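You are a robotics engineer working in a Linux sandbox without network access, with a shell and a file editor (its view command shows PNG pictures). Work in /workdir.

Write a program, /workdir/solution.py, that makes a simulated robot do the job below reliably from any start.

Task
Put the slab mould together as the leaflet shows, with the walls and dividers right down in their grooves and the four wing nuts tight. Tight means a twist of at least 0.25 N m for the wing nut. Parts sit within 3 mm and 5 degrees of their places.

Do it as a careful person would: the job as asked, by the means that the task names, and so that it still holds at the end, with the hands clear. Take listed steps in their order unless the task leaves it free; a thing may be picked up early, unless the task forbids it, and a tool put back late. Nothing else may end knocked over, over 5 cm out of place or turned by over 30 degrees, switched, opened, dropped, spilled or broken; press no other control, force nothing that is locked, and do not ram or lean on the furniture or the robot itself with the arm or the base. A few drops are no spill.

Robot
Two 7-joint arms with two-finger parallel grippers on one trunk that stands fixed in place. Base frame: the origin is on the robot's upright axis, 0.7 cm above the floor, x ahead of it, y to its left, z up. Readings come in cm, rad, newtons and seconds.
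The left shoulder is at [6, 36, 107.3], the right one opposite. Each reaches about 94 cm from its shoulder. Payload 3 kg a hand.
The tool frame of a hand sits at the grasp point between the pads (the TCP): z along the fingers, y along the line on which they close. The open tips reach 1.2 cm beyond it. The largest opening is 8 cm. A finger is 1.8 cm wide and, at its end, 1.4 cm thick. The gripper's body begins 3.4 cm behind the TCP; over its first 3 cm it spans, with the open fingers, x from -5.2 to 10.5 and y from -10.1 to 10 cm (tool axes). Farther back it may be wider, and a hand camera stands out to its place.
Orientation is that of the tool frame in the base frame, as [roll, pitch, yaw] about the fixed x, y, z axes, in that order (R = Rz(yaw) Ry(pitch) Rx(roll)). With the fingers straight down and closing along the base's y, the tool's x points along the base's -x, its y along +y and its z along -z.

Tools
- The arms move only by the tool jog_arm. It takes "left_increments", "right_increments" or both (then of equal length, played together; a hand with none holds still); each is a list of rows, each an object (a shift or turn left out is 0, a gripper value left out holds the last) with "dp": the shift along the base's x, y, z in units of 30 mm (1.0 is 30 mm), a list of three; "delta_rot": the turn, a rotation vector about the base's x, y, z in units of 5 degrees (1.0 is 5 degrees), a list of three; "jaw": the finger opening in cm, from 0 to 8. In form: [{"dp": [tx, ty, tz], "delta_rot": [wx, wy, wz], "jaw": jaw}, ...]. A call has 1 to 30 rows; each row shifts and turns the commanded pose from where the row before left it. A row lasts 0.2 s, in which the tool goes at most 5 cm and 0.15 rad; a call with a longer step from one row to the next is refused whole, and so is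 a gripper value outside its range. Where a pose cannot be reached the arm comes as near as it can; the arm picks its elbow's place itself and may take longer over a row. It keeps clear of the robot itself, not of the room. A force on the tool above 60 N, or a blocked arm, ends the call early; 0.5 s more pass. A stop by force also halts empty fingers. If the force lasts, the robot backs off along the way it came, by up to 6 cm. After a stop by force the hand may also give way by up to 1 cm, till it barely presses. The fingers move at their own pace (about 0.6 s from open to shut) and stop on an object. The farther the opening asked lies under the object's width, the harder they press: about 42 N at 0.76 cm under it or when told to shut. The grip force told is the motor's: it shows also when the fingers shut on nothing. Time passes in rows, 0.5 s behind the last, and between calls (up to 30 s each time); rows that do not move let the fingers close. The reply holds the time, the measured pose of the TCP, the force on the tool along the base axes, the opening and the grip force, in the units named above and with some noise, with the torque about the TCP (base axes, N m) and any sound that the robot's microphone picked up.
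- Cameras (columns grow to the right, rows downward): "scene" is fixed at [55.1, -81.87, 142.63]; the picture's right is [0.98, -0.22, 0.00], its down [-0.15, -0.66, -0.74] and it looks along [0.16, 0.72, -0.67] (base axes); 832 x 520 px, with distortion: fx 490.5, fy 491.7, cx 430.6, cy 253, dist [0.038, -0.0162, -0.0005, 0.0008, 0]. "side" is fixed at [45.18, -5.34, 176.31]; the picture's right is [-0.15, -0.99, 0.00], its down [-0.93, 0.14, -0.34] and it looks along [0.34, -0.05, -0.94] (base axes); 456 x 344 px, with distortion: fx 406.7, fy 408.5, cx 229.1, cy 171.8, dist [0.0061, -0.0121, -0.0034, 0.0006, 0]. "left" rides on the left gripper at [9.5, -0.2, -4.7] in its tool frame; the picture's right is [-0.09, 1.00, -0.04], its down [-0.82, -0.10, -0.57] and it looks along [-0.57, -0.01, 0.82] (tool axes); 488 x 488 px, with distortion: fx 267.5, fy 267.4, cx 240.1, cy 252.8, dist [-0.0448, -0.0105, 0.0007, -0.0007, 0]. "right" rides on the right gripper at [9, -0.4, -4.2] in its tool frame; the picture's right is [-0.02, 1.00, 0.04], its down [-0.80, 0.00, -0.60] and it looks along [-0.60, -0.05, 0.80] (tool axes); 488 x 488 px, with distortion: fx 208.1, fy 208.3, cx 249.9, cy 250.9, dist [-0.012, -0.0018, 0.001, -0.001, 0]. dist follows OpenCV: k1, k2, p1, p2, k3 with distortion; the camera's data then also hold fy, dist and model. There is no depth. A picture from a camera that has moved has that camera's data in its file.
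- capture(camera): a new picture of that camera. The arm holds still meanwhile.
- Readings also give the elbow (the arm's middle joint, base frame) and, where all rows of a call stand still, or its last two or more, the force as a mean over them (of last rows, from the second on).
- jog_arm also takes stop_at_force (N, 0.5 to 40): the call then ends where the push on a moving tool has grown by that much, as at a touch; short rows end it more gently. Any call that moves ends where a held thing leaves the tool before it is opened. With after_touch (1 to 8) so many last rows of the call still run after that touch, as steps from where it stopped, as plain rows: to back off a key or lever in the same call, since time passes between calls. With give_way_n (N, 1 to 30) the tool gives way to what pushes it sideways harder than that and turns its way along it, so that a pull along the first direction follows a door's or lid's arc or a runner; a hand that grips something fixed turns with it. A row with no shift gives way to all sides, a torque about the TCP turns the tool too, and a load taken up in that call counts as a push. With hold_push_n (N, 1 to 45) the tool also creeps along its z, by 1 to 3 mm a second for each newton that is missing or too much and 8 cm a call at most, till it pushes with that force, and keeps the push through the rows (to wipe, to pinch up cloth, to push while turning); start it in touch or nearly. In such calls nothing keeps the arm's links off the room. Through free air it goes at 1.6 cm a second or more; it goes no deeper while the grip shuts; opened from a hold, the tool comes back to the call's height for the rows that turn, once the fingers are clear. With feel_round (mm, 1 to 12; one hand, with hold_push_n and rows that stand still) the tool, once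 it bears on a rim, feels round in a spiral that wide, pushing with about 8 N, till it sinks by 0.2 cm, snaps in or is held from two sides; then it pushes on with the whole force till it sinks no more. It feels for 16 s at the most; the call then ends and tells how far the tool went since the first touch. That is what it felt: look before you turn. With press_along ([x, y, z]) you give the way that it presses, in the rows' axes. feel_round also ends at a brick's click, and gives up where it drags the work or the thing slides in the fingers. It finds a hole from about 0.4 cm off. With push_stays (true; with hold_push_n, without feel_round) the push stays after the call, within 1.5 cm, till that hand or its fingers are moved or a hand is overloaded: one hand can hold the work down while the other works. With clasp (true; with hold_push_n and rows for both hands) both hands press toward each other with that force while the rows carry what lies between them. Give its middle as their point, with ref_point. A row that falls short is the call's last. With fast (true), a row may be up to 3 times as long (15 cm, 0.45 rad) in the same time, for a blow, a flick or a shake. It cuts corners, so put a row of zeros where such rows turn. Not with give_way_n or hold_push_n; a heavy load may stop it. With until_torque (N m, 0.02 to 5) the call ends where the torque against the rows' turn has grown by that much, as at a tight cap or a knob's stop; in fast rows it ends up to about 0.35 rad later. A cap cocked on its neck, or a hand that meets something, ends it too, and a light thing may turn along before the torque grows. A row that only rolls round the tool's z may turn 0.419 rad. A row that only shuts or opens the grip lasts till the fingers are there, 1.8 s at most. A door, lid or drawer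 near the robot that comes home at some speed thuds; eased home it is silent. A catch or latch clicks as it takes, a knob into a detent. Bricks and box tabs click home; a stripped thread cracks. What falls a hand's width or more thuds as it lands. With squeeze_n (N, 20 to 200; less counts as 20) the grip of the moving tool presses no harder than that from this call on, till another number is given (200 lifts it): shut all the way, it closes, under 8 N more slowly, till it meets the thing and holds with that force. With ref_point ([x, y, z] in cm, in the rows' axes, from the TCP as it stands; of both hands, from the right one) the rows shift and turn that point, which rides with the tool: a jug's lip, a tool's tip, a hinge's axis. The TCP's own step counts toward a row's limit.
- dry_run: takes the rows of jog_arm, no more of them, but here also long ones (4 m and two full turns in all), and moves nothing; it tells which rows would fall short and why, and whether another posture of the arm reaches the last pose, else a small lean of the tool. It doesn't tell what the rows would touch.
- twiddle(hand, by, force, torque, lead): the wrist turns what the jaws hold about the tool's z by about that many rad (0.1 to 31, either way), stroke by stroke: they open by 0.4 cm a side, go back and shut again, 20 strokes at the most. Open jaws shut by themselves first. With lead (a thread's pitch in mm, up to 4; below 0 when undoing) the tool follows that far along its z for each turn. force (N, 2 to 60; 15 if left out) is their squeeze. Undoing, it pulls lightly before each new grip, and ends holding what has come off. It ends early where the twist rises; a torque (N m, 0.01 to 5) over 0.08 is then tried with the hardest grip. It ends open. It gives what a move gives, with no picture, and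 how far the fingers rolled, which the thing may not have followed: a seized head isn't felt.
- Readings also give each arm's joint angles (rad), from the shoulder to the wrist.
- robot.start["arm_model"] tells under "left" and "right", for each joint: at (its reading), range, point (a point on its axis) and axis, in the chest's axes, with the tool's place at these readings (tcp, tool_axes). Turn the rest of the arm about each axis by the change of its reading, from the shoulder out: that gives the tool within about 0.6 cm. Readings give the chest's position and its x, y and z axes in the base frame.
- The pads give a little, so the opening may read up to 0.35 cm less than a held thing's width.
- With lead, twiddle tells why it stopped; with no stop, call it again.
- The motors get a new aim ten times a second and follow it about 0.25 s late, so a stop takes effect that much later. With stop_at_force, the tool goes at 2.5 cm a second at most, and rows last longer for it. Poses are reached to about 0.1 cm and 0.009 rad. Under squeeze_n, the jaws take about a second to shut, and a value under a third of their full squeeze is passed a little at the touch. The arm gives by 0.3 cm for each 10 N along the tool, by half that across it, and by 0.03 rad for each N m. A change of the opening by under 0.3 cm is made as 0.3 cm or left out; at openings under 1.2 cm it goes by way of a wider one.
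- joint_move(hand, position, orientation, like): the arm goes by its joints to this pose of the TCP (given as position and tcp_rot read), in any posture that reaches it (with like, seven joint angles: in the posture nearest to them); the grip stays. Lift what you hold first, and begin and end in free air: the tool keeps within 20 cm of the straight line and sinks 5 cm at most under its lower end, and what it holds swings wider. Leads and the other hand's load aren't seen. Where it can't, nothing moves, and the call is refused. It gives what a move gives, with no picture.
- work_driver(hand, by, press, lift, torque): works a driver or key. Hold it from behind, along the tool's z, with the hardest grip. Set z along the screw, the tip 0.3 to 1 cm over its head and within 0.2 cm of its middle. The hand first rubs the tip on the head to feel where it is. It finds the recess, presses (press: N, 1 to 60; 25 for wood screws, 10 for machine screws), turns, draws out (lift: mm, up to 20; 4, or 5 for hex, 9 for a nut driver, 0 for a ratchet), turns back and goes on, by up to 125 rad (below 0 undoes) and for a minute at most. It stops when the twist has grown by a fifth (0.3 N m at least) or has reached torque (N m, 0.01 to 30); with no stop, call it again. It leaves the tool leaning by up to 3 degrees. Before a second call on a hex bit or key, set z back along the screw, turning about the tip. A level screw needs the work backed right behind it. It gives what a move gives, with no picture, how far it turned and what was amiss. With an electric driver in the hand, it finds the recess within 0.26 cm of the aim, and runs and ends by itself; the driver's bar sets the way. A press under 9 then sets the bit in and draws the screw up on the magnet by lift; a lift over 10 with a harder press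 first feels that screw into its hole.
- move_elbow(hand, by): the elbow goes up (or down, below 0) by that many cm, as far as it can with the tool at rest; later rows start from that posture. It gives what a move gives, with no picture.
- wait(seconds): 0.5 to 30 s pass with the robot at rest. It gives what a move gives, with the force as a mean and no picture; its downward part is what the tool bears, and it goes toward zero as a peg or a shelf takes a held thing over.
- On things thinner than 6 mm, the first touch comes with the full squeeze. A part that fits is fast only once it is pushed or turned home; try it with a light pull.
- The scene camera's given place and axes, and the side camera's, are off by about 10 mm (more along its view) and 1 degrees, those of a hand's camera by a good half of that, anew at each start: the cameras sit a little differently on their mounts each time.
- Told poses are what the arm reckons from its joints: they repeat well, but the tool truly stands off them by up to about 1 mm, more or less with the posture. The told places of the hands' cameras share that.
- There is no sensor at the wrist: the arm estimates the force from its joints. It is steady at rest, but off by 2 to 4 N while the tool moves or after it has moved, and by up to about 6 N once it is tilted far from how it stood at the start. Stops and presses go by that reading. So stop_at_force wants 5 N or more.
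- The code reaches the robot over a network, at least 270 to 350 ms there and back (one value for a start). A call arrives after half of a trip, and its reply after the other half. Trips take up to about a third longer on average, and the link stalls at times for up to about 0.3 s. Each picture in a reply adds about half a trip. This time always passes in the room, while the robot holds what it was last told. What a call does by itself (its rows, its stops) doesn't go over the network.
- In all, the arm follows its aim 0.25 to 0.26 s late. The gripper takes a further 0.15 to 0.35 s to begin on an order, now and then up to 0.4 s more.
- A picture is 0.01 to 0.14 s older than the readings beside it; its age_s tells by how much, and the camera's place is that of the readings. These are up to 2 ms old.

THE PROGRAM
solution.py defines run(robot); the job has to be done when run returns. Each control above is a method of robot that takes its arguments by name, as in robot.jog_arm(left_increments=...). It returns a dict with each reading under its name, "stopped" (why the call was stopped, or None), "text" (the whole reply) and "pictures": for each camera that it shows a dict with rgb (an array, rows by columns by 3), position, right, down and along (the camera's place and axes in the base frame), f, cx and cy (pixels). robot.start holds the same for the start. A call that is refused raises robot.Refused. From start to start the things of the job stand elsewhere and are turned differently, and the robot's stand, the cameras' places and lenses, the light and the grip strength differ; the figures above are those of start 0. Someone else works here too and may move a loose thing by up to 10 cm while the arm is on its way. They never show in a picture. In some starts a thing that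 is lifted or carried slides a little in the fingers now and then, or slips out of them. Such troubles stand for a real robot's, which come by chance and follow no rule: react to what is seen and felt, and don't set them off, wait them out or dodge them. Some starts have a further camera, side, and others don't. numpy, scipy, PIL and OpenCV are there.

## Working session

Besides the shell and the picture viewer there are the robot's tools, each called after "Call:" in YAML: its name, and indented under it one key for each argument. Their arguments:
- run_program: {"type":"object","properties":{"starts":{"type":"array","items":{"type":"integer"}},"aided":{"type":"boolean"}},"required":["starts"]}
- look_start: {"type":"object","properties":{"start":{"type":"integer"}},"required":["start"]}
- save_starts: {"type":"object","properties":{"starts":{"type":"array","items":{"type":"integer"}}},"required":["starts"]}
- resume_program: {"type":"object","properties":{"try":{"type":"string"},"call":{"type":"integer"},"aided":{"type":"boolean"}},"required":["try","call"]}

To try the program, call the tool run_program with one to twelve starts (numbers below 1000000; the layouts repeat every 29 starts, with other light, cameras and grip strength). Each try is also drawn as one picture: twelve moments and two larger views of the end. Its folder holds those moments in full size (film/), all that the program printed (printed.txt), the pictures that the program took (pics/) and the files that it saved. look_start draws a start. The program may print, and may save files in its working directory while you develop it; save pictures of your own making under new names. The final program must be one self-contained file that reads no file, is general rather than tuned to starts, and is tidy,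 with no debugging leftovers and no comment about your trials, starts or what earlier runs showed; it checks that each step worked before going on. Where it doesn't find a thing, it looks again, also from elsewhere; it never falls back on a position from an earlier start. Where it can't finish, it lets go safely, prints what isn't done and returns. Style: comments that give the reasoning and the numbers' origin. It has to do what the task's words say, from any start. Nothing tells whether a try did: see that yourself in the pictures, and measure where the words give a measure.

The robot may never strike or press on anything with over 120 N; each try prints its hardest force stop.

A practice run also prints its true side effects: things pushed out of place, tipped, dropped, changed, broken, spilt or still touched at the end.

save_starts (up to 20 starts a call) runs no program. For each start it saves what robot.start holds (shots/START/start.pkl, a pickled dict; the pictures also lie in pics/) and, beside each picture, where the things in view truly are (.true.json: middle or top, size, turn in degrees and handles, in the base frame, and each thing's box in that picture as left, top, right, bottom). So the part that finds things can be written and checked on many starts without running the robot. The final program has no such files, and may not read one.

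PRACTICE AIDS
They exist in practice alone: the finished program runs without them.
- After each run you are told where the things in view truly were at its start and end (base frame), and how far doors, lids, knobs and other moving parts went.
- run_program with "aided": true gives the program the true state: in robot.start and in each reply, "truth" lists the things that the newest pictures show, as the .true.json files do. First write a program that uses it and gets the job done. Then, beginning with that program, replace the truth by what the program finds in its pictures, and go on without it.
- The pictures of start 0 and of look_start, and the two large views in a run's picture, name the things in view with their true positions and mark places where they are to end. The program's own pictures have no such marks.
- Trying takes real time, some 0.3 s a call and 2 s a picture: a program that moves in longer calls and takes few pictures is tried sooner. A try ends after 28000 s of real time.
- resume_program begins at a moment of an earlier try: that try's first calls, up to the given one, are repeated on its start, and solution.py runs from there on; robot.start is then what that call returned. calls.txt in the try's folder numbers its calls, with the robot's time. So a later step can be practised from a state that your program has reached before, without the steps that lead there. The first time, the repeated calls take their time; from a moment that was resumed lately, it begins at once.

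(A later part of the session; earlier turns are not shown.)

```bash
cd /workdir && cat src/e_handling.py
```

```text
# --------------------------------------------------------------------------
# Picking up and setting down
# --------------------------------------------------------------------------

# `grasp` is the tool's pose in the part's frame, `goal` the pose the part is to get.
Plan = collections.namedtuple("Plan", "cost arm part grasp opening goal")


def tip_depth(lean):
    """How far below the TCP the leaning fingertips end, with 0.2 to spare."""
    return 1.4 * np.cos(np.radians(lean)) + 0.95 * abs(np.sin(np.radians(lean)))


def slab_grasps(part, height):
    reach = part.shape.size[0] / 2 - 0.6
    flat = height < 2.5   # far-leaning pads would hold it by a corner only
    leans = (0, -10, 10, -20, 20) + (() if flat else (-28, 28, -36, -44))
    for offset, yaw, lean, depth in itertools.product(np.linspace(-reach, reach, 2 * int(reach / 1.2) + 1), (0, 180),
                                                      leans, (1.2,) if flat else (1.2, 0.3)):
        yield (0.3 * abs(offset) + 0.08 * offset ** 2 + (0.2 if flat else 0.08) * abs(lean) + (depth < 1),
               hand_pose((offset, 0, max(height - depth, tip_depth(lean))), yaw, lean))


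def nut_grasps(lying):
    for quarter in range(0, 360, 90):
        by_tips = quarter % 180 > 0
        for off in (0, -15, 15, -30, 30):
            for lean in (0, 10, 15, -15, -30) + ((21, 26, 31, -40, -48, -55) if lying and by_tips and not off else ()):
                yield 0.2 * abs(lean) + 0.15 * abs(off), hand_pose(tip_depth(lean) * Z, quarter + off, lean)
        # At a board's edge one finger stops on the board. Along the bore the pads still
        # get the top of the hub; for the wings' tips the hand is canted.
        for aside, off in itertools.product((0, -0.6, 0.6) if lying else (), (0, -15, 15)):
            for rise, cant in [(0, 0)] + ([(0.75, -10), (0.75, 10)] if by_tips else [(BOARD, 0)]):
                tool = hand_pose((tip_depth(0) + rise) * Z, quarter + off) @ pose(aside * X, turn(cant * X))
                yield 6 * (rise > 0) + 8 * abs(aside) + 0.15 * abs(off) + 0.4 * abs(cant), tool


def grasps(part):
    """Grasps from above as (cost, grasp), the plainest first."""
    if part.kind == "wing nut":   # aimed at the middle of the wings' outer edges
        centre, tools = apply(part.pose, 0.3 * Z), nut_grasps(part.pose[2, 2] < 0.5)
    else:
        centre, tools = part.centre, slab_grasps(part, np.ptp(part.corners[:, 2]))
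    foot = inverse(part.pose) @ pose((*centre[:2], part.corners[:, 2].min()), turn(heading(part.pose[:3, 0]) * Z))
    return sorted(((cost, foot @ tool) for cost, tool in tools), key=lambda g: g[0])


def span(part, grasp):
    """The opening at which the pads meet the part."""
    return 2 * abs(apply(inverse(grasp), part.shape.corners)[:, 1]).max()


def strain(arm, tool):
    """A cost that grows as the arm nears full stretch or a roll stop; infinite out of reach."""
    if not (arm.reaches(tool) and arm.reaches(shifted(tool, 9 * Z))):
        return np.inf
    spare, _, roll = arm.posture(tool)[:3]
    return max(0.0, 3.0 - spare) + max(0.0, abs(roll - arm.roll_range.mean()) - 100) / 50


def by_wing_tips(grasp):
    """Whether a grasp on a nut that lies on its side can stand it up: the pads close
    square to the bore, and the hand does not come from the foot's side."""
    return abs(grasp[2, 1]) < 0.1 and grasp[2, 2] < 0.1


@contextlib.contextmanager
def supposing(part, other_pose):
    true_pose, part.pose = part.pose, other_pose
    try:
        yield
    finally:
        part.pose = true_pose


class Handler(Scene):
    """Plans and does the moves that bring a part from one place to another."""

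    def __init__(self, robot):
        super().__init__(robot)
        self.tried = []   # the tool's poses at all picks so far

    def hand_gap(self, arm, tool, opening, part):
        """Room around the fingers at this pose. The bulk of the hand, whose
        place is less sure, needs 0.5 more, and 2 from what it can't rise above."""
        fingers, *bulk = gripper(tool, opening)
        things = self.things(but=[part])
        tall = [thing for thing in things if thing.kind in ("room", "leaflet")]
        return min(fingers.gap(things), *(min(b.gap(things, 1.5) - 0.5, b.gap(tall, 3) - 2) for b in bulk),
                   *(thing.outside(arm.balls(tool)).min() - LINK_RADIUS - 1.6 * (thing in tall) for thing in things))

    def plan(self, part, arms, goals, allowed=lambda grasp: True, useful=lambda: True):
        """The cheapest way to bring the part to one of the (cost, pose) goals, or None.
        `useful` is asked with the part at a goal, and tells if the work can go on from there."""
        @functools.lru_cache(maxsize=None)
        def leads_on(k):
            with supposing(part, goals[k][1]):
                return useful()

        best = Plan(np.inf, *[None] * 5)
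        for (cost, grasp), arm in itertools.product(grasps(part), arms):
            tool = part.pose @ grasp
            if cost >= best.cost or not allowed(grasp):
                continue
            # A part that is still where it was gripped before has had no luck with that grasp.
            cost += strain(arm, tool) + 3 * sum(abs(tool - old)[:3, 3].max() < 0.7 and apart(tool, old)[1] < 8 for old in self.tried)
            if cost >= best.cost or min(b.gap([part]) for b in gripper(tool, 8)[1:]) < 0.4:
                continue
            # Share the free room between the fingers' insides and outsides.
            play = next((p for p in (0.7, 0.45, 0.3, 0.2, 0.12) if cost + 1.2 / p < best.cost
                         and self.hand_gap(arm, tool, span(part, grasp) + 2 * p, part) >= min(p, 0.3) - 0.05), None)
            if play is None:
                continue
            cost, opening = cost + 1.2 / play, span(part, grasp) + 2 * play
            for total, k in sorted((cost + extra + strain(arm, goal @ grasp), k) for k, (extra, goal) in enumerate(goals)
                                   if cost + extra < best.cost):
                if total < best.cost and self.hand_gap(arm, goals[k][1] @ grasp, opening, part) > 0 and leads_on(k):
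                    best = Plan(total, arm, part, grasp, opening, goals[k][1])
        return best if best.arm else None

    def pick(self, plan):
        arm, part = plan.arm, plan.part
        tool = part.pose @ plan.grasp
        log('pick',arm.name,part.kind,pp(tool),'off',plan.grasp[:3,3],'open',plan.opening,'cost',plan.cost) #D
        rise = part.corners[:, 2].max() + 2.5 - tool[2, 3]
        self.tried.append(tool)
        self.travel(arm, shifted(tool, rise * Z), plan.opening)
        arm.settle(shifted(tool, rise * Z))
        # Someone may have moved the part while the hand was on its way.
        there = colour_share(part, [arm.look()], self.things(), unseen=1.0)
        log('  there',there,'opening',arm.opening) #D
        if there < 0.4:
            self.loose.remove(part)
            raise Trouble(f"the {part.kind} has moved")
        left = arm.lower(rise)
        if left > 0.3:
            raise Trouble(f"the fingers met something above the {part.kind}")
        if np.ptp(part.corners[:, 2]) < 1.8 and abs(part.pose[2, 2]) < 0.5:
            # What lies on its side is gripped very low: find the support by touch.
            arm.lower(0.5 + BOARD, 0.1, 5.0)
            arm.lift(0.06)
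        arm.grip(0.0)
        log('  left',left,'grip',arm.opening,'span',span(part,plan.grasp),'dz',arm.pose[2,3]-tool[2,3],arm.read('ft_force')) #D
        # The pads give, so the opening reads up to 0.35 under the true width.
        width = span(part, plan.grasp)
        if not (0.6 if part.kind == "wing nut" else max(0.15, width - 0.4)) < arm.opening < width + 0.25:
            arm.grip(plan.opening)
            raise Trouble(f"the fingers missed the {part.kind}")
        self.loose.remove(part)
        # Closing centres the part and lines it up; along the pads it stays as it stood.
        held = inverse(plan.grasp)
        held[[0, 2], 3] = (inverse(arm.pose) @ part.pose)[[0, 2], 3]
        arm.load, arm.load_width, arm.load_origin = part.at(held), arm.opening, part.pose

    def check_load(self, arm):
        if arm.opening < max(0.12, arm.load_width - 0.5):
            kind, arm.load = arm.load.kind, None
            raise Trouble(f"the {kind} slipped out of the fingers")

    def carry(self, arm, goal):
        self.travel(arm, goal @ inverse(arm.load.pose))
        self.check_load(arm)

    def release(self, arm):
        """Let go of the load and rise clear of it; returns it where it was left."""
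        part, arm.load = arm.load.at(arm.pose @ arm.load.pose), None
        arm.grip(min(8.0, arm.opening + 1.2))
        arm.lift(part.corners[:, 2].max() + 3 - arm.pose[2, 3])
        return part

    def set_down(self, arm, goal):
        self.carry(arm, shifted(goal, 2 * Z))
        left = arm.lower(3.8, 0.25, 5.0)
        log('  set down',pp(arm.pose),'left',left-1.8,arm.read('ft_force')) #D
        arm.lift(0.05)
        part = self.release(arm)
        if part.pose[2, 2] > 0.7:   # it rocks onto its foot
            foot = apply(part.pose, part.shape.low * Z) * (1, 1, 0) + part.at(goal).corners[:, 2].min() * Z
            part.pose = pose(foot - part.shape.low * Z, turn(swing(part.pose[:3, 2], Z)) @ part.pose[:3, :3])
        self.loose.append(part)

    def free_spots(self, arm, part, avoid=()):
        """Plain, level patches on the table or a board with room for the part, as
        (point, yaw), the roomiest first. A nut's patch has room for a leaning hand too."""
        across = arm.side * self.bench.axes[:, 1]
        near = self.bench.middle + (self.bench.inside(self.bench.middle) - 10).clip(None, 15) * -self.bench.axes[:, 0]
        views = self.look_at(arm, [(near + aside * across, 0, 70, 28) for aside in (18, 30, 42)])
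        self.update(views)
        grid, found = Grid(near[:2] + 28 * across[:2], (18, 30), 0.5), []
        things = [b for b in self.things(but=[part]) if b.kind not in ("table", "board")] + list(avoid)
        patch = (Grid((3, 0), (5.2, 2.2), 0.5) if part.kind == "wing nut" else
                 Grid((0, 0), (part.shape.size[0] / 2 + 0.5, 2.2), 0.5)).points(0).reshape(-1, 3)
        for rise in (0, BOARD):
            cells = grid.points(self.bench.height + rise)
            plain = grid.agreed(grid.layers(views, "plain", cells[0, 0, 2], things), 0.4, least=1) > 0.5
            green = grid.agreed(grid.layers(views, "table", cells[0, 0, 2], things), 0.5, least=1) > 0.5
            plain &= (green == (rise == 0)) & (self.bench.inside(cells) > 1.5)
            spots = [s for s in cells[::3, ::3][plain[::3, ::3]] if strain(arm, hand_pose(s + 3 * (X + Z))) == 0]
            for spot, yaw in itertools.product(spots, range(0, 360, 30)):
                if grid.lookup(plain, spot + patch @ turn(yaw * Z).T).all():
                    along = spot + 0.5 * Z + np.outer(np.linspace(-0.5, 0.5, 9), turn(yaw * Z) @ (part.shape.size * X))
                    room = min(b.outside(along).min() * (3 if b.kind == "wing nut" else 1) for b in things)
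                    merit = min(room, 12) + min(self.bench.inside(spot), 8) - 0.05 * np.linalg.norm(spot - part.centre)
                    found += [(merit, spot, yaw)] * int(room > 2.5)
        spots = []
        for _, spot, yaw in sorted(found, key=lambda f: -f[0]):
            alike = [np.linalg.norm(spot - other) for other, other_yaw in spots if other_yaw == yaw]
            if len(alike) < 5 and min(alike, default=9) > 4:
                spots.append((spot, yaw))
        log('free spots',len(found),len(spots),spots[:2]) #D
        return spots

    def plan_aside(self, part, arm, spots, useful):
        """The plan that stands a part on one of the spots. Where a nut that lies on its
        side has no room for that, the plan lays it where it has."""
        lying = part.kind == "wing nut" and part.pose[2, 2] < 0.9

        def resting_at(spot, yaw, tip, roll=0):
            rotation = turn(yaw * Z) @ turn(tip * X) @ turn(roll * Z)
            return pose(spot - (part.shape.corners @ rotation[2]).min() * Z, rotation)

        def goals(tips, yaws):
            roll = heading(part.pose[2, 1::-1]) if lying else 0
            return [(0.05 * rank + 0.07 * (tip - tips[0]) ** 2, resting_at(spot, spot_yaw + yaw, tip, roll))
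                    for (rank, (spot, spot_yaw)), yaw, tip in itertools.product(enumerate(spots), yaws, tips)]

        def stand_up():
            # Near the table the hand can lean through 80 degrees at best, but a nut let
            # go about 30 degrees from upright rocks onto its foot (it topples at 42).
            return self.plan(part, [arm], goals((25, 30, 35, 38), (-90,)), by_wing_tips)

        def stand_up_if_toppled():
            foot = np.r_[part.centre[:2], part.corners[:, 2].min()]
            with supposing(part, resting_at(foot, heading(part.pose[:3, 0]), TOPPLED)):
                return stand_up()

        if lying:
            as_it_lies = goals((angle_between(part.pose[:3, 2], Z),), (0, 90, 180, 270))
            return stand_up() or self.plan(part, [arm], as_it_lies, useful=lambda: useful() or stand_up_if_toppled())
        return self.plan(part, [arm], goals((0,), (0, 90) if part.kind == "wing nut" else (0,)), useful=useful)

    def move_aside(self, parts, avoid=(), useful=lambda part: True):
        """Bring the first of these parts that can be moved to a place with room around it."""
        arm = self.nearest_arm(parts[0].centre)
        spots = self.free_spots(arm, parts[0], avoid)
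        for part in parts:
            plan_now = functools.partial(self.plan_aside, part, arm, spots, functools.partial(useful, part))
            if part in self.loose and (part is parts[-1] or plan_now()):
                self.inspect(arm, part)
                plan = part in self.loose and plan_now()
                if plan:
                    log('aside',part.kind,'to',plan.goal[:3,3],plan.goal[2,:3],pp(plan.goal@plan.grasp)) #D
                    self.pick(plan)
                    self.set_down(arm, plan.goal)
            if part not in self.loose:   # moved, or seen elsewhere: plan afresh
                return
        raise Trouble(f"found no way to move the {parts[0].kind}")

    def shove(self, part, cost_after):
        """Push a standing slab along itself, so that its end juts out past a neighbour that
        stands too near for a finger. `cost_after` is asked with the part pushed, and is
        infinite where that does not help. Returns whether there was a way to."""
        low, options = part.corners[:, 2].min(), []
        for way, distance in itertools.product((0, 180), (3.5, 6)):
            frame = pose((*part.centre[:2], low), turn((heading(part.pose[:3, 0]) + way) * Z))
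            push = frame[:3, 0] * distance
            with supposing(part, shifted(part.pose, push)):
                cost = sum(3 if b.kind == "wing nut" else np.inf for b in self.things(but=[part]) if part.gap([b]) < 0.05)
                cost += cost_after() + distance if cost < np.inf and self.bench.inside(part.corners).min() > 0 else np.inf
            for arm, yaw, lean, aside in itertools.product(self.arms, (0, 90, 180, 270), (0, 20), (0, -0.5, 0.5, -1, 1)):
                half_depth, half_width = (1.5, 0.9) if yaw % 180 else (1.2, 1.4)   # of the shut fingertips
                start = frame @ hand_pose((-part.shape.size[0] / 2 - half_depth - 0.7, aside, 4.0), yaw, lean)
                tools = [shifted(start, along * frame[:3, 0]) for along in np.linspace(0, distance + 0.7, 4)]
                if cost < np.inf and abs(aside) < half_width - 0.3 and all(self.hand_gap(arm, t, 0, part) > 0.25 for t in tools):
                    options.append((cost + max(strain(arm, t) for t in tools) + abs(aside) + 0.1 * lean, arm, tools))
        cost, arm, tools = min(options, key=lambda o: o[0], default=(np.inf, None, None))
        log('shove',part.kind,cost,cost<np.inf and (pp(tools[0]),(tools[-1]-tools[0])[:2,3])) #D
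        if cost < np.inf:
            self.push_along(arm, part, tools[0], tools[-1])
        return cost < np.inf

    def push_along(self, arm, part, start, end):
        way = unit((end - start)[:3, 3])
        self.travel(arm, shifted(start, 5 * Z), 0)
        if arm.lower(5) < 0.3:
            arm.slide(end, 0.3, stop_at_force=10)
            part.pose = shifted(part.pose, max(0, apart(arm.pose, start)[0] - 0.7) * way)
            arm.slide(shifted(arm.aim, -0.7 * way))
        arm.lift(5)

    def nearest_arm(self, point):
        return min(self.arms, key=lambda arm: np.linalg.norm(point - arm.shoulder))
```

```bash
cd /workdir && sed -n 1,300p src/f_job.py
```

```text
# --------------------------------------------------------------------------
# The assembly
# --------------------------------------------------------------------------

# The leaflet's steps in order. Each part's place in the mould as (x, y, z, yaw),
# with the walls' grooves facing inward, and how far it slides down into it.
WALL_TOP = 5.6 - GROOVE_DEPTH
BAR_TOP = WALL_TOP + 1.3
STEPS = (("long wall", [(0, -8.25, WALL_TOP - 2.8, 0), (0, 8.25, WALL_TOP - 2.8, 180)], GROOVE_DEPTH),
         ("short wall", [(11.25, 0, WALL_TOP - 2.8, 90), (-11.25, 0, WALL_TOP - 2.8, -90)], 5.6),
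         ("white divider", [(0, y, 2.45, 0) for y in (-2.617, 2.617)], WALL_TOP),
         ("blue divider", [(x, 0, 2.45, 90) for x in (-3.617, 3.617)], WALL_TOP),
         ("clamp bar", [(x, 0, WALL_TOP + 0.65, 90) for x in (-11.25, 11.25)], STUD_TOP - WALL_TOP),
         ("wing nut", [(x, y, BAR_TOP + 1.05, 0) for x, y in STUDS], STUD_TOP - BAR_TOP))
FREE_STROKES = 9     # of the 13 or so half turns, at 0.1 a turn, from a stud's tip to the bar
FAST, SLOW = 23, 8   # degrees a row, on a free thread and toward the end
WINGS_CLEAR = 4.8    # the wings, 3.6 across, have to pass between the open fingers
TIGHT = 0.45         # N m: the 0.25 asked for, with a margin for the arm's estimate of it
HALF_TURN = pose(rotation=turn(180 * Z))


class Job(Handler):
    def __init__(self, robot):
        super().__init__(robot)
        self.base_in_reach = False
        self.unchecked = []   # nuts on their studs that are not known to be tight

    def slots(self, kind):
        """The places for this kind of part that are still empty, in the mould's frame."""
        places = next(places for name, places, _ in STEPS if name == kind)
        slots = [pose(np.multiply(place[:3], self.shapes[kind].scale), turn(place[3] * Z)) for place in places]
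        return [slot for slot in slots if all(apart(slot, b.pose)[0] > 0.1 for b in self.placed)]

    def travel_in(self, kind):
        return next(depth for name, _, depth in STEPS if name == kind) * self.shapes[kind].scale

    # ---- Bringing the base within reach

    def overreach(self, base):
        """By how much the hardest of the empty places lies beyond easy reach."""
        worst = -np.inf
        for kind, arms, slot in self.duties:
            place, beyond = base @ slot, []
            for arm in arms:
                way = (place[:3, 3] - arm.shoulder)[:2]
                # Gripping a long part off its middle, or leaning along it, gains about 6.
                gain = 0 if kind == "wing nut" else 6 * abs(unit(way) @ place[:2, 0])
                beyond.append(np.linalg.norm(way) - gain - (arm.upper + arm.fore + arm.offset - 3))
            worst = max(worst, min(beyond))
        return worst

    def plan_pull(self):
        """Where to slide the base, and the parts that lie in its way."""
        self.duties = [(kind, self.arms if kind == "wing nut" else
                        {self.nearest_arm(b.centre) for b in self.loose if b.kind == kind} or self.arms, slot)
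                       for kind in KIT for slot in self.slots(kind)]
        start, shape = self.mould.pose, self.shapes["base"]
        rim = shape.points[shape.points[:, 2] < shape.low[2] + 0.01][::2] + 0.4 * Z

        def outline_gap(body, path):
            """Distance, seen from above, from the moving base to a body."""
            points = np.concatenate([apply(inverse(p), body.points) for p in path])
            return (abs(points[:, :2]) - shape.high[:2]).max(1).min()

        options = []
        for back, aside, spin in itertools.product(range(-2, 21), range(-12, 13, 2), range(-20, 21, 5)):
            goal = pose(start[:3, 3] + (-back, aside, 0), turn(spin * Z) @ start[:3, :3])
            # It may jut over the table's edge only so far that pressing a wall in can't tip it.
            jut = -self.bench.inside(apply(goal, np.array([11.25 * X, -11.25 * X, 8.25 * Y, -8.25 * Y]) * shape.scale)).min()
            if jut < 2.5:
                beyond = self.overreach(goal)
                options.append((max(0, beyond + 1) + 4 * max(0, beyond - 0.8) + 0.5 * max(0, jut + 2)
                                + 0.03 * np.hypot(back, aside) + 0.02 * abs(spin), goal))
        best = (np.inf, start, [])
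        for cost, goal in sorted(options, key=lambda o: o[0]):
            if cost >= best[0]:
                break
            path = [between(start, goal, share) for share in np.linspace(0.2, 1, 5)]
            for body in self.boards + [b for b in self.fixtures if b.kind == "leaflet"]:
                cost += 3 * max(0, min(0.7, outline_gap(body, [start])) - outline_gap(body, path))
            blocking = [b for b in self.loose if outline_gap(b, path) < min(0.5, outline_gap(b, [start]) - 0.1)]
            cost += sum({"wing nut": 1.0, "clamp bar": 2.5}.get(b.kind, 8.0) for b in blocking)
            # The hand will need room between the finished mould and the nuts.
            cost += sum(0.03 * max(0, 5 - outline_gap(b, [goal]).clip(0)) ** 2 for b in self.loose if b.kind == "wing nut")
            if cost < best[0]:
                best = (cost, goal, blocking)
        log('pull',start[:2,3],'->',best[1][:2,3],'spin',apart(start,best[1])[1],'cost',best[0],'beyond',self.overreach(best[1]),'inside',self.bench.inside(best[1][:3,3]),[b.kind for b in best[2]]) #D
        return best[1:]

    def pull_base(self):
        """Slide the base nearer by its two front studs, one in each hand."""
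        goal, blocking = self.plan_pull()
        if apart(self.mould.pose, goal)[0] < 2.5 and self.overreach(self.mould.pose) < max(0.5, self.overreach(goal) + 0.5):
            self.base_in_reach = True
            return
        if blocking:
            self.move_aside(blocking[:1], [self.mould.at(between(self.mould.pose, goal, share)) for share in (0.5, 1)])
            return
        left, right = self.arms
        start = self.mould.pose
        self.locate_mould(self.look_at(right, [(self.mould.centre, yaw, 55, 27) for yaw in (0, 70)]))
        if apart(start, self.mould.pose)[0] > 1:
            return
        start = self.mould.pose
        studs = apply(start, np.array([(x, y, STUD_TOP) for x, y in STUDS]) * self.shapes["base"].scale)
        studs = sorted(sorted(studs, key=lambda s: s[0])[:2], key=lambda s: -s[1])
        yaw = heading(studs[1] - studs[0])
        holds = {left: hand_pose(studs[0] - 2.6 * Z, yaw), right: hand_pose(studs[1] - 2.6 * Z, yaw + 180)}
        for arm in (right, left):
            self.travel(arm, shifted(holds[arm], 6 * Z), 2.5)
        for arm in self.arms:
            if arm.lower(6, 0.5) > 0.3:
                raise Trouble("the fingers met something above a stud")
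        for arm in self.arms:
            arm.grip(0.0)
        if all(0.25 < arm.opening < 0.9 for arm in self.arms):
            motions = [between(start, goal, k / 25) @ inverse(start) for k in range(1, 26)]
            rows = {arm.name + "_increments": arm.rows([motion @ arm.aim for motion in motions]) for arm in self.arms}
            # It slides with under 10 N; much more means that it has run into something.
            left.readings.update(self.robot.jog_arm(**rows, stop_at_force=20))
            log('pulled',left.readings['stopped'],[a.read('ft_force') for a in self.arms]) #D
            ends = [arm.pose[:3, 3] for arm in self.arms]
            spin = turn((heading(ends[1] - ends[0]) - yaw) * Z)
            self.mould.pose = pose((np.mean(ends, 0) - spin @ np.mean(studs, 0)) * (1, 1, 0), spin) @ start
        for arm in self.arms:
            arm.aim = arm.pose
            arm.grip(2.5)
        for arm in self.arms:
            arm.lift(6)
        self.park(right)
        self.locate_mould(self.look_at(left, [(self.mould.centre, yaw, 55, 27) for yaw in (-90, -20)]))
        self.base_in_reach = apart(self.mould.pose, goal)[0] < 1.5

    # ---- Walls, dividers and bars

    def vantage(self, arm, goal, highest):
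        """The pose from which the other hand best sees what the holding hand's camera,
        which looks along the load, can't: how the load has slid and tipped in the grip."""
        watcher, depth = arm.other, self.travel_in(arm.load.kind)
        part = arm.load.at(shifted(goal, (depth - 0.5) * Z))
        tools = [shifted(goal, rise * Z) @ inverse(arm.load.pose) for rise in (depth, 0, highest + 1)]
        best, least = None, np.inf
        for yaw, dip in itertools.product(range(0, 360, 15), (22, 36, 50)):
            for distance in (21, 24, 27, 30, 34, 39):
                tool = watcher.watching(part.centre - 1.5 * Z, yaw, dip, distance)
                if (watcher.reaches(tool, 1.5) and all(watcher.room(tool, t) > 4 for t in tools)
                        and self.clearance(watcher, tool, 8) >= 2):
                    points, _, _, gradients = watcher.imagine(tool, tools[0]).edges(part, self.things())
                    levers = leverage(part.pose, points, gradients)[:, [0, 2, 4]]
                    # What counts is the doubt at the part's ends, where a degree is about 0.2 cm.
                    doubt = np.diag(np.linalg.inv(levers.T @ levers + np.eye(3))) @ (1, 1, 0.2 ** 2)
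                    if doubt < least:
                        best, least = tool, doubt
                    break
        if best is None:
            raise Trouble("the other hand finds no place to watch from")
        log('vantage',pp(best),least**.5) #D
        return best

    def measure(self, arm, part):
        """Where a part in or under the hand is, from both hands' cameras. The mould is
        fitted in the same pictures, so that the arms' and cameras' own errors cancel."""
        views = near, far = arm.look(), arm.other.look()
        self.locate_mould([far], [part])
        seen_from_afar = self.mould.pose
        hunt(self.mould, [near], self.loose + [part], (0.1, 0.1, 0.07, 0, 0, 0.2))
        far.told = self.mould.pose @ inverse(seen_from_afar) @ far.told
        refine({self.mould: (0.1, 0.1, 0.05, 0, 0, 0.3)}, views, self.loose + [part], trim=CAMERA_ERROR)
        # Between flat pads a part can only slide and swivel; a large slip has to prove itself.
        fits = []
        for slip, handicap in ((0.1, 0.0), (0.6, 0.06)):
            fit = part.at(part.pose)
            hunt(fit, views, self.things(), (slip, 0.04, slip, 0, 10 * slip, 0))
            refine({fit: (0.2, 0.05, 0.2, 0.02, 1, 0.1)}, views, self.things(), reaches=(3, 2, 2))
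            fits.append((edge_share(fit, views, self.things()) - handicap, fit))
        share, fit = max(fits, key=lambda f: f[0])
        _d=inverse(part.pose)@fit.pose; log('   in hand',_d[:3,3],rotvec_of(_d[:3,:3]),'shares',[round(float(f[0]),2) for f in fits],'arms',self.mould.centre-seen_from_afar[:3,3],'views',[v.index for v in views]); NOTES.setdefault('fits',[]).append(([(v.index,v.trim,v.told) for v in views],part.kind,fit.pose,self.mould.pose,[(b.kind,b.pose) for b in self.placed],part.pose)) #D
        if share < 0.3:
            raise Trouble(f"can't make out the {part.kind}")
        return fit

    def measure_load(self, arm, slot):
        """The load's pose in its slot's frame."""
        self.check_load(arm)
        part = self.measure(arm, arm.load.at(arm.pose @ arm.load.pose))
        slip = inverse(arm.pose @ arm.load.pose) @ part.pose
        arm.load.pose = nudged(arm.load.pose, np.r_[slip[:3, 3] * (1, 0, 1), rotvec_of(slip[:3, :3]) * Y])
        arm.aim = arm.pose
        return inverse(self.mould.pose @ slot) @ part.pose

    def insert(self, arm, slot):
        """Line the load up over its slot, work it in and press it home."""
        kind, depth = arm.load.kind, self.travel_in(arm.load.kind)
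        ends = np.outer((-0.5, 0.5), arm.load.shape.size * X)

        def tool_at(height):
            """The tool's pose that holds the load square and this far above its seat."""
            seat = self.mould.pose @ slot
            return seat @ pose(height * Z) @ inverse(seat @ offset) @ arm.pose

        # Till the mould has been seen again the load stays above its studs.
        over_studs = self.shapes["base"].high[2] + 1.2 - arm.load.at(slot).corners[:, 2].min()
        vantage = self.vantage(arm, self.mould.pose @ slot, over_studs)
        if self.way(arm.other, arm.other.pose, vantage, 8, True):
            self.travel(arm.other, vantage, 8)
        self.carry(arm, shifted(self.mould.pose @ slot, over_studs * Z))
        self.travel(arm.other, vantage, 8)
        for width in (0.15, 0.22, 0.3):
            for _ in range(4):
                offset = self.measure_load(arm, slot)
                log('  hover error',offset[:3,3]-(depth+.6)*Z,rotvec_of(offset[:3,:3])) #D
                if abs(apply(offset, ends) - ends - (depth + 0.6) * Z).max() < 0.3:
                    break
                arm.slide(tool_at(depth + 0.6), 0.5, stop_at_force=10)
            # An end that catches on the rim swivels the part under less force than
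            # the arm can feel, so the cameras check that both ends have entered.
            for sweep in (width, 1.4 * width, 1.4 * width):
                entry = tool_at(depth - 0.2)
                arm.slide(shifted(entry, max(0, arm.aim[2, 3] - entry[2, 3] - 0.4) * Z), 0.3, stop_at_force=20)
                arm.wiggle(entry, self.mould.pose @ slot, sweep, min(0.5, depth - 0.2), stop_at_force=25)
                _f=arm.read('ft_force') #D
                offset = self.measure_load(arm, slot)
                sunk = depth - apply(offset, ends)[:, 2]
                log('  entered',sunk,'off',offset[:2,3],rotvec_of(offset[:3,:3]),_f) #D
                if sunk.min() > 0.3:
                    break
            home = tool_at(0)
            if sunk.min() > 0.3 and self.press_home(arm, home, self.mould.pose @ slot):
                break
            arm.lift(home[2, 3] + depth + 0.8 - arm.aim[2, 3])
        else:
            raise Trouble(f"the {kind} does not go in")
        part = self.measure(arm, self.release(arm).at(self.mould.pose @ slot))
        _d=inverse(self.mould.pose@slot)@part.pose; log('  SEATED',kind,_d[:3,3],rotvec_of(_d[:3,:3])) #D
        error = abs(apply(inverse(self.mould.pose @ slot) @ part.pose, ends) - ends).max()
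        self.loose.append(part)
        # The pictures are good to about 0.15. Where they leave doubt, touch decides:
        # a part can be right down only in its grooves or on its studs.
        if error > 0.8 or (error > 0.25 and not self.pressed_down(part, self.mould.pose @ slot)):
            raise Trouble(f"the {kind} is not in its place")
        self.loose.remove(part)
        self.add_to_mould(kind, slot)

    def pressed_down(self, part, seat):
        """Press on both ends of a part with the shut fingers; tells if they are down."""
        heights = []
        for x in np.array((-1, 1)) * min(part.shape.high[0] - 2.5, 8):   # clear of walls and studs
            top = apply(seat, (x, 0, part.shape.high[2]))
            options = [(arm, hand_pose(top + (tip_depth(lean) - 0.2) * Z, heading(seat[:3, 0]) + yaw, lean), abs(lean))
                       for arm in self.arms for yaw in (0, 180) for lean in (0, -20, 20)]
            arm, tool, _ = min(options, key=lambda o: strain(*o[:2]) + 0.1 * o[2] + 0.01 * sum(apart(o[0].pose, o[1])))
            self.travel(arm, shifted(tool, 4 * Z), 0)
            arm.settle(shifted(tool, 4 * Z))
            arm.lower(3)
            arm.lower(1.8, 0.12, 12)
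            heights.append(arm.pose[2, 3] - tool[2, 3])
            arm.lift(4)
        log('  FELT',part.kind,np.array(heights)) #D
        return max(heights) < 0.22

    def press_home(self, arm, home, seat):
        """Push an entered part down, easing it past whatever stops it on the way
        (the dividers' slots meet at half depth). Returns whether it got right down."""
        for sweep, push in ((0.12, 8), (0.2, 8), (0.28, 12), (0.2, 20)):
            arm.slide(shifted(home, (arm.aim[2, 3] - home[2, 3]) * Z), stop_at_force=20)
            arm.lower(arm.aim[2, 3] - home[2, 3] + 0.7, 0.3, push + 4)
            log('  pressed',arm.pose[2,3]-home[2,3],arm.read('ft_force')) #D
            if arm.pose[2, 3] - home[2, 3] < 0.2:
                return True
            arm.wiggle(arm.aim, seat, sweep, 0, hold_push_n=push)
            arm.aim = arm.pose
            log('  eased',arm.pose[2,3]-home[2,3],arm.read('ft_force')) #D
        return arm.pose[2, 3] - home[2, 3] < 0.2

    def fit_slab(self, kind):
        """Put in one more wall, divider or bar."""
        turns = [pose()] if "wall" in kind else [pose(), HALF_TURN]
        slots = [slot @ half for slot in self.slots(kind) for half in turns]

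        def plans(parts):
            """Each part's best plan for each place, costed with what that leaves to its twin."""
            table = {(part, k): self.plan(part, self.arms, [(0, self.mould.pose @ slot) for slot in slots[k:k + len(turns)]])
                     for part in parts for k in range(0, len(slots), len(turns))}
            log('plans',[(k,p and round(p.cost,1)) for (_,k),p in table.items()]) #D
            return [plan._replace(cost=plan.cost + 0.7 * min([twin.cost if twin else 30 for (other, j), twin in table.items()
                                                              if other is not part and j != k], default=0))
                    for (part, k), plan in table.items() if plan]

        def cost_alone(part, limit=np.inf):
            plan = self.plan(part, self.arms, [(0, self.mould.pose @ slot) for slot in slots])
            return plan.cost if plan and plan.cost < limit else np.inf

        parts = self.loose_parts(kind)
        plan = min(plans(parts), key=lambda p: p.cost, default=None)
        part = plan.part if plan else parts[0]
        self.inspect(plan.arm if plan else self.nearest_arm(part.centre), part)
        if part not in self.loose:
            return
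```

```bash
cd /workdir && sed -n 301,540p src/f_job.py; cat dev/wrap.py dev/main.py build.sh resume.sh lg.sh dev/ed.py
```

```text
        plan = min((p for p in plans(self.loose_parts(kind)) if p.part is part), key=lambda p: p.cost, default=None)
        if kind != "clamp bar" and part.gap([b for b in self.loose if b is not part and b.kind != "wing nut"], 4) < 3:
            now = cost_alone(part)
            if now > 12 and self.shove(part, lambda: cost_alone(part, now - 2)):
                return
        if plan is None:
            self.regrip(part)
            return
        slot = min(slots, key=lambda s: sum(apart(self.mould.pose @ s, plan.goal)))
        self.pick(plan)
        self.insert(plan.arm, slot)

    def regrip(self, part):
        """Where no one grip suits both the part and its place, put it down on the way.
        The mould's floor, or for a bar the walls' tops, is level and in both hands' reach."""
        height, yaws = (WALL_TOP, (90, 270)) if part.kind == "clamp bar" else (0, (0, 180, 20, 200, -20, 160))
        goals = [self.mould.pose @ pose((x, 0, height * part.shape.scale + part.shape.size[2] / 2), turn(yaw * Z))
                 for x in (0, -1.5, 1.5) for yaw in yaws]
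        goals = [(0.1 * rank, goal) for rank, goal in enumerate(goals)
                 if part.at(shifted(goal, 0.6 * Z)).gap(self.things(but=[part])) > 0.5]
        plan = None if "divider" in part.kind else self.plan(part, self.arms, goals)
        if plan is None:
            self.move_aside([part])
        else:
            self.pick(plan)
            self.set_down(plan.arm, plan.goal)

    def loose_parts(self, kind):
        if self.missing() and not any(b.kind == kind for b in self.loose):
            self.search_table()
        parts = [b for b in self.loose if b.kind == kind]
        if not parts:
            raise Trouble(f"no {kind} is to be seen")
        return parts

    # ---- Wing nuts

    def wound_up(self, arm, at):
        """The hand over a point, rolled so that a half turn ends as far past mid-roll."""
        return hand_pose(at, heading(at - arm.shoulder) + arm.roll_range.mean() + 90)

    def circle(self, arm, at, opening=None):
        """Locate the mould from three sides while hovering at a point, and end wound up.
        Seen in the very posture of the job, the arm's own errors cancel."""
        self.travel(arm, self.wound_up(arm, at) @ HALF_TURN, opening)
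        views = [arm.look()]
        for _ in range(2):
            arm.spin(-90)
            views.append(arm.look())
        self.locate_mould(views)
        return views

    def start_nut(self, arm, slot):
        """Set the held nut on its stud and turn it till the thread holds it."""
        def over_stud(rise):
            """The tool's pose with the nut's foot this far above the stud's tip."""
            centre = (self.mould.pose @ slot)[:3, 3] + (self.travel_in("wing nut") + rise) * Z
            tool = self.wound_up(arm, centre)
            return shifted(tool, centre - apply(tool, arm.load.centre))

        views = self.circle(arm, over_stud(2.5)[:3, 3])
        self.check_load(arm)
        # The bar, which fills these pictures, has play; the stud itself has the last word.
        tip = apply(self.mould.pose, (*slot[:2, 3], self.shapes["base"].high[2]))
        stud = Body("stud", STUD_TIP, pose(tip))
        hunt(stud, views, [], (0.1, 0.1, 0.03, 0, 0, 0))
        refine({stud: (0.2, 0.2, 0.05, 0, 0, 0)}, views, [], trim=ARM_ERROR, reaches=(3, 2, 2))
        log('  stud',stud.centre-tip,edge_share(stud, views, [])) #D
        if edge_share(stud, views, []) > 0.45:
            self.mould.pose = shifted(self.mould.pose, (stud.centre - tip).clip(-0.25, 0.25) * (1, 1, 0))
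        for feel in (0, 0, 3, 5):
            arm.settle(over_stud(0.5))
            arm.lower(1.2, 0.15, 5.0)
            log('  on stud',arm.pose[2,3]-over_stud(0)[2,3],arm.read('ft_force')) #D
            if feel:
                arm.send([{}] * 2, hold_push_n=8, feel_round=feel)
                arm.aim = arm.pose
                log('  felt',arm.pose[:3,3]-over_stud(0)[:3,3],arm.readings['text'][-400:]) #D
            arm.spin(180, hold_push_n=6)
            arm.aim = pressed = arm.pose
            log('  turned',arm.pose[2,3]-over_stud(0)[2,3],arm.read('ft_force'),arm.read('wrist_torque'),arm.opening) #D
            # A nut whose thread has taken holds against a light pull.
            arm.slide(shifted(pressed, 0.6 * Z), 0.1, stop_at_force=12)
            log('  pulled',arm.pose[2,3]-pressed[2,3],arm.read('ft_force'),arm.opening) #D
            self.check_load(arm)
            if arm.pose[2, 3] - pressed[2, 3] < 0.4:
                return
            arm.lift(0.5)
            arm.spin(-180)
        raise Trouble("the nut does not take the thread")

    def nut_hold(self, arm, nut):
        """The pose that holds a nut on its stud by the hub, as near wound up as the wings
        allow, and the turn that is left from there. The fingertips stay 0.45 above the
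        bar, so that the same height serves from the first turn to the last."""
        on_stud = self.mould.pose @ nut.pose
        tool = self.wound_up(arm, on_stud[:3, 3] + (nut.shape.low[2] + 1.2 + 0.45) * Z)
        further = wrapped(2 * (heading(on_stud[:3, 0]) - heading(tool[:3, 0])), about=-60) / 2
        return pose(tool[:3, 3], turn(further * Z) @ tool[:3, :3]), 180 + further

    def let_go_of_nut(self, arm, nut):
        nut.pose = pose(nut.centre, turn(heading((inverse(self.mould.pose) @ arm.pose)[:3, 0]) * Z))
        arm.grip(WINGS_CLEAR)

    def screw(self, arm, nut, speeds, ease=0):
        """From open fingers round the nut, turn it by half turns, one for each of the speeds,
        till it is tight; then undo it by `ease`. Returns the turn and whether it got tight."""
        turned, tight = 0.0, False
        for speed in speeds:
            hold, angle = self.nut_hold(arm, nut)
            arm.spin(arm.posture(arm.aim)[2] - arm.posture(hold)[2])
            arm.settle(hold, 0.15)
            arm.grip(0.0)
            _w=arm.opening #D
            if not 0.9 < arm.opening < 1.8:
                if 0.4 < arm.opening < 0.9:   # a bare stud: the nut has fallen off
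                    self.take_from_mould(nut)
                    self.unchecked.remove(nut)
                arm.grip(WINGS_CLEAR)
                raise Trouble("the fingers missed the nut's hub")
            tight = bool(arm.spin(angle, speed, until_torque=TIGHT))
            turned += arm.posture(hold)[2] - arm.posture(arm.pose)[2]
            log('  stroke',round(turned),'of',round(angle),arm.pose[:3,3]-hold[:3,3],_w,arm.opening,arm.read('ft_force'),arm.read('wrist_torque')) #D
            if tight and ease:
                arm.spin(-min(ease, arm.roll_range[1] - 10 - arm.posture(arm.aim)[2]), SLOW)
            self.let_go_of_nut(arm, nut)
            if tight:
                break
        arm.lift(4)
        return turned, tight

    def fit_nut(self):
        """Take one nut a step further: stand it up, pass it across, or screw it on."""
        def by_hub(grasp):
            return grasp[2, 2] < -0.999 and abs(grasp[0, 0]) > 0.95

        def on_studs(slots):
            return [(0, self.mould.pose @ slot @ pose(1.2 * Z, turn(yaw * Z))) for slot in slots for yaw in (0, 90, 180, 270)]

        def plan_for(nut):
            if nut.pose[2, 2] < 0.9:
                return None
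            # Where no arm reaches both the nut and a stud, it changes hands on a clamp bar.
            bars = [self.mould.pose @ b.pose @ pose((x, 0, (b.shape.size[2] + nut.shape.size[2]) / 2), turn(yaw * Z))
                    for b in self.placed if b.kind == "clamp bar" for x in (-4, 0, 4) for yaw in (0, 180)]
            bars = [(20 + sum(strain(arm, hand_pose(goal[:3, 3] + 4 * X)) for arm in self.arms)
                     + 0.3 * max(0, 10 - self.bench.inside(goal[:3, 3])), goal) for goal in bars]
            return self.plan(nut, self.arms, on_studs(self.slots("wing nut")) + bars, by_hub)

        nuts = self.loose_parts("wing nut")
        plan = min(filter(None, map(plan_for, nuts)), key=lambda p: p.cost, default=None)
        if plan is None:
            self.move_aside(nuts, useful=plan_for)
            return
        self.inspect(plan.arm, plan.part)
        plan = plan_for(plan.part) if plan.part in self.loose else None
        if plan is None:
            return
        arm = plan.arm
        slot = min(self.slots("wing nut"), key=lambda s: apart(self.mould.pose @ s, plan.goal)[0])
        self.pick(plan)
        if apart(self.mould.pose @ slot, plan.goal)[0] > 3:
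            self.set_down(arm, plan.goal)
            return
        self.park(arm.other)
        self.start_nut(arm, slot)
        arm.load, nut = None, self.add_to_mould("wing nut", slot)
        self.let_go_of_nut(arm, nut)
        self.unchecked.append(nut)
        # A bar juts over the walls, so a nut that is run right down levers the bar's other end
        # up. The first nut stays a little high; the second is run down and eased off again.
        if any(abs(free[0, 3] - slot[0, 3]) < 1 for free in self.slots("wing nut")):
            self.screw(arm, nut, [FAST] * FREE_STROKES)
        else:
            self.screw(arm, nut, [FAST] * FREE_STROKES + [SLOW] * 8, ease=110)

    def tighten(self):
        """Tighten the nut whose turn it is. If it still turned far, parts may have
        settled under it, so all the nuts are tried once more."""
        nut = self.unchecked[0]
        arm = min(self.arms, key=lambda a: strain(a, self.nut_hold(a, nut)[0]) + 0.01 * apart(a.pose, self.mould.pose)[0])
        self.park(arm.other)
        self.circle(arm, self.nut_hold(arm, nut)[0][:3, 3] + 4 * Z, WINGS_CLEAR)
        hold = self.nut_hold(arm, nut)[0]
        arm.spin(arm.posture(arm.aim)[2] - arm.posture(hold)[2])
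        arm.settle(shifted(hold, 4 * Z))
        if arm.lower(4) > 0.3:
            raise Trouble("the fingers met something above a nut")
        turned, tight = self.screw(arm, nut, [SLOW / 2] + [SLOW] * 11)
        log('NUT',nut.centre[:2].round(),arm.name,round(turned),tight) #D
        if not tight:
            raise Trouble("a nut turns without getting tight")
        self.unchecked.remove(nut)
        if turned > 45:   # the pads alone slip by up to 25 degrees before they meet the wings
            self.unchecked += [b for b in self.placed if b.kind == "wing nut" and b not in self.unchecked]

    # ---- The whole job

    def recover(self):
        """After trouble: put down what is still held and rise clear."""
        for arm in self.arms:
            arm.aim = arm.pose
            if arm.load and arm.opening < max(0.12, arm.load_width - 0.5):
                arm.load = None
            if arm.load:
                self.park(arm.other)
                self.set_down(arm, arm.load_origin)

    def persist(self, step, done, tries):
        """Repeat a step till it is done, recovering from trouble on the way."""
        for _ in range(tries):
            if done():
                return
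            try:
                checkpoint(self,getattr(step,'__name__',getattr(step,'args',''))) #D
                self.recover()
                step()
            except (Trouble, self.robot.Refused) as trouble:
                print("Trying again:", trouble)
                log('TROUBLE',trouble); self.troubles=getattr(self,'troubles',0)+1 #D
                if self.troubles>MAX_TROUBLES: raise RuntimeError('too many troubles') #D
        if not done():
            raise Trouble("gave up after repeated tries")

    def nut_step(self):
        return self.fit_nut() if self.slots("wing nut") else self.tighten()

    def assemble(self):
        self.persist(self.survey, lambda: self.surveyed, 3)
        self.persist(self.pull_base, lambda: self.base_in_reach, 10)
        for kind, _, _ in STEPS[:-1]:
            self.persist(functools.partial(self.fit_slab, kind), lambda: not self.slots(kind), 14)
        self.persist(self.nut_step, lambda: not self.slots("wing nut") and not self.unchecked, 60)


# ---- development wrapper (not part of the final program)
import pickle as _pickle, time as _time, traceback as _tb
np.set_printoptions(suppress=True,precision=2,linewidth=220)
SH=[]; LOG=[]; NOTES={}; _RD=[None]
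def log(*a):
    LOG.append('%6.1f '%(_RD[0]['t'] if _RD[0] else 0)+' '.join('%.2f'%x if isinstance(x,(float,np.floating)) else str(x) for x in a))
def pp(T): return '%s y%.0f tilt%.0f'%(T[:3,3].round(1),heading(-T[:3,0]),angle_between(T[:3,2],-Z))
_vinit=View.__init__
def _vi(s,pic,arm,hands):
    _vinit(s,pic,arm,hands)
    if not hands: return
    p={k:v for k,v in pic.items() if k!='rgb'}
    p.update(cam=arm.name,tcp=arm.pose[:3,3],R=arm.pose[:3,:3],jaw=arm.opening,other=(arm.other.pose,arm.other.opening),t=arm.readings['t'],png=cv2.imencode('.png',pic['rgb'])[1])
    s.index=len(SH); SH.append(p)
View.__init__=_vi
_send=Arm.send
def _sd(s,rows,**o):
    _RD[0]=s.readings
    q0=s.read('joint angles'); st=_send(s,rows,**o)
    NOTES.setdefault('calls',[]).append((CALLS[0],s.readings['t'],s.name,len(rows),o,st,s.pose,s.read('joint angles'),s.read('elbow'),s.opening,s.read('ft_force'),s.read('wrist_torque'),s.readings['text']))
    if st and 'blocked' in st: log('  joints',q0,s.read('joint angles'),s.read('elbow'),pp(s.pose))
    snd=[l for l in s.readings.get('text','').split('\n') if 'sound' in l.lower() or 'heard' in l.lower() or 'short' in l.lower()]
    if st or snd: log('  STOP',s.name,str(st)[:130],s.read('ft_force'),str(snd)[:200] if snd else '')
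    return st
Arm.send=_sd
def dump(J):
    NOTES['arms']={a.name:(a.mount,a.white) for a in J.arms}
    _pickle.dump((SH,NOTES),open('shots.pkl','wb')); open('log.txt','w').write('\n'.join(LOG)+'\n')
def snap(J): return dict(mould=J.mould.pose.copy(),scale=J.mould.shape.scale,loose=[(b.kind,b.pose.copy()) for b in J.loose],n=len(SH))

CALLS=[0]
class Counting:
    def __init__(s,r): s._r=r; s.start=r.start; s.Refused=r.Refused
    def __getattr__(s,n):
        f=getattr(s._r,n)
        def g(*a,**k):
            CALLS[0]+=1
            return f(*a,**k)
        return g
def enc(o):
    if isinstance(o,(Shape,Body,Bench,Grid)): return ('@',type(o).__name__,enc(o.__dict__))
    if isinstance(o,dict): return {k:enc(v) for k,v in o.items()}
    if isinstance(o,list): return [enc(v) for v in o]
    return o
def dec(o):
    if isinstance(o,tuple) and len(o)==3 and isinstance(o[0],str) and o[0]=='@':
        c={'Shape':Shape,'Body':Body,'Bench':Bench,'Grid':Grid}[o[1]]; x=c.__new__(c); x.__dict__=dec(o[2]); return x
    if isinstance(o,dict): return {k:dec(v) for k,v in o.items()}
    if isinstance(o,list): return [dec(v) for v in o]
    return o
def checkpoint(J,tag):
    import zlib
    st=enc({k:v for k,v in J.__dict__.items() if k not in ('robot','arms','duties','troubles','slots')})
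    st['_arms']=[enc({k:v for k,v in a.__dict__.items() if k in ('mount','white','load','load_width','load_origin')}) for a in J.arms]
    st['_readings']={k:v for k,v in J.arms[0].readings.items() if k not in ('pictures','text')}
    st['_cams']=[{k:v for k,v in a.camera.__dict__.items() if k in ('told','focal','middle','distortion')} for a in J.arms]
    NOTES.setdefault('cp',{})[CALLS[0]]=zlib.compress(_pickle.dumps(st)); log('CHECKPOINT',CALLS[0],tag,'cpu %.0f'%_time.process_time())
def restore(robot,blob):
    import zlib
    st=dec(_pickle.loads(zlib.decompress(blob)))
    start=dict(st.pop('_readings')); start.update({k:v for k,v in robot.start.items() if k.startswith(('left_','right_')) or k=='t'})
    start['pictures']={n:dict(rgb=np.zeros((488,488,3),'uint8'),right=X,down=Y,along=Z,position=X,f=1,cx=1,cy=1) for n in ('left','right')}
    robot.start=start; J=Job(robot)
    for a,d,c in zip(J.arms,st.pop('_arms'),st.pop('_cams')): a.__dict__.update(d); a.camera.__dict__.update(c)
    J.__dict__.update(st); J.room=J.bench.room; return J
MAX_TROUBLES=8
def run(robot):
    robot=Counting(robot)
    try:
        J=restore(robot,BLOB) if 'BLOB' in globals() else Job(robot)
        if 'BLOB' in globals(): CALLS[0]=CALL0
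        if 'experiment' in globals(): experiment(J)
        else:
            J.assemble(); log('DONE')
            for a in J.arms: J.park(a)
    except Exception: log(_tb.format_exc())
    dump(J)
#!/bin/bash
cd /workdir; cat src/[a-f]*.py dev/wrap.py ${1:-dev/main.py} > solution.py; python3 -c "import solution"; python3 -m pyflakes solution.py 2>/dev/null | head
#!/bin/bash
# resume.sh RUN CALL [experiment.py]
cd /workdir; ./build.sh; python3 - <<E
import pickle
N=pickle.load(open('runs/$1/shots.pkl','rb'))[1]
open('solution.py','a').write('\nCALL0=$2\nBLOB='+repr(N['cp'][$2])+'\n')
E
[ -n "$3" ] && cat $3 >> solution.py; python3 -c "import solution"; ls -la solution.py
#!/bin/bash
grep -v "  found\|^.\{6,7\} mould\|update\|part edges\|as much as was asked\| plans \|slab fit\| there " runs/$1/log.txt | sed 's/np.float64//g; s/  */ /g; s/\[ /[/g' | cut -c1-${2:-170}
def sub(f,a,b):
    import glob
    f=glob.glob('/workdir/src/'+f+'*')[0] if '/' not in f else f
    s=open(f).read(); assert s.count(a)==1,(f,s.count(a),a); open(f,'w').write(s.replace(a,b))
def cut(f,a,b,new):
    """replace from a up to (not including) b"""
    import glob
    f=glob.glob('/workdir/src/'+f+'*')[0] if '/' not in f else f
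    s=open(f).read(); assert s.count(a)==1,(f,s.count(a),a); i=s.index(a); j=s.index(b,i+1) if b else len(s); open(f,'w').write(s[:i]+new+s[j:])
```

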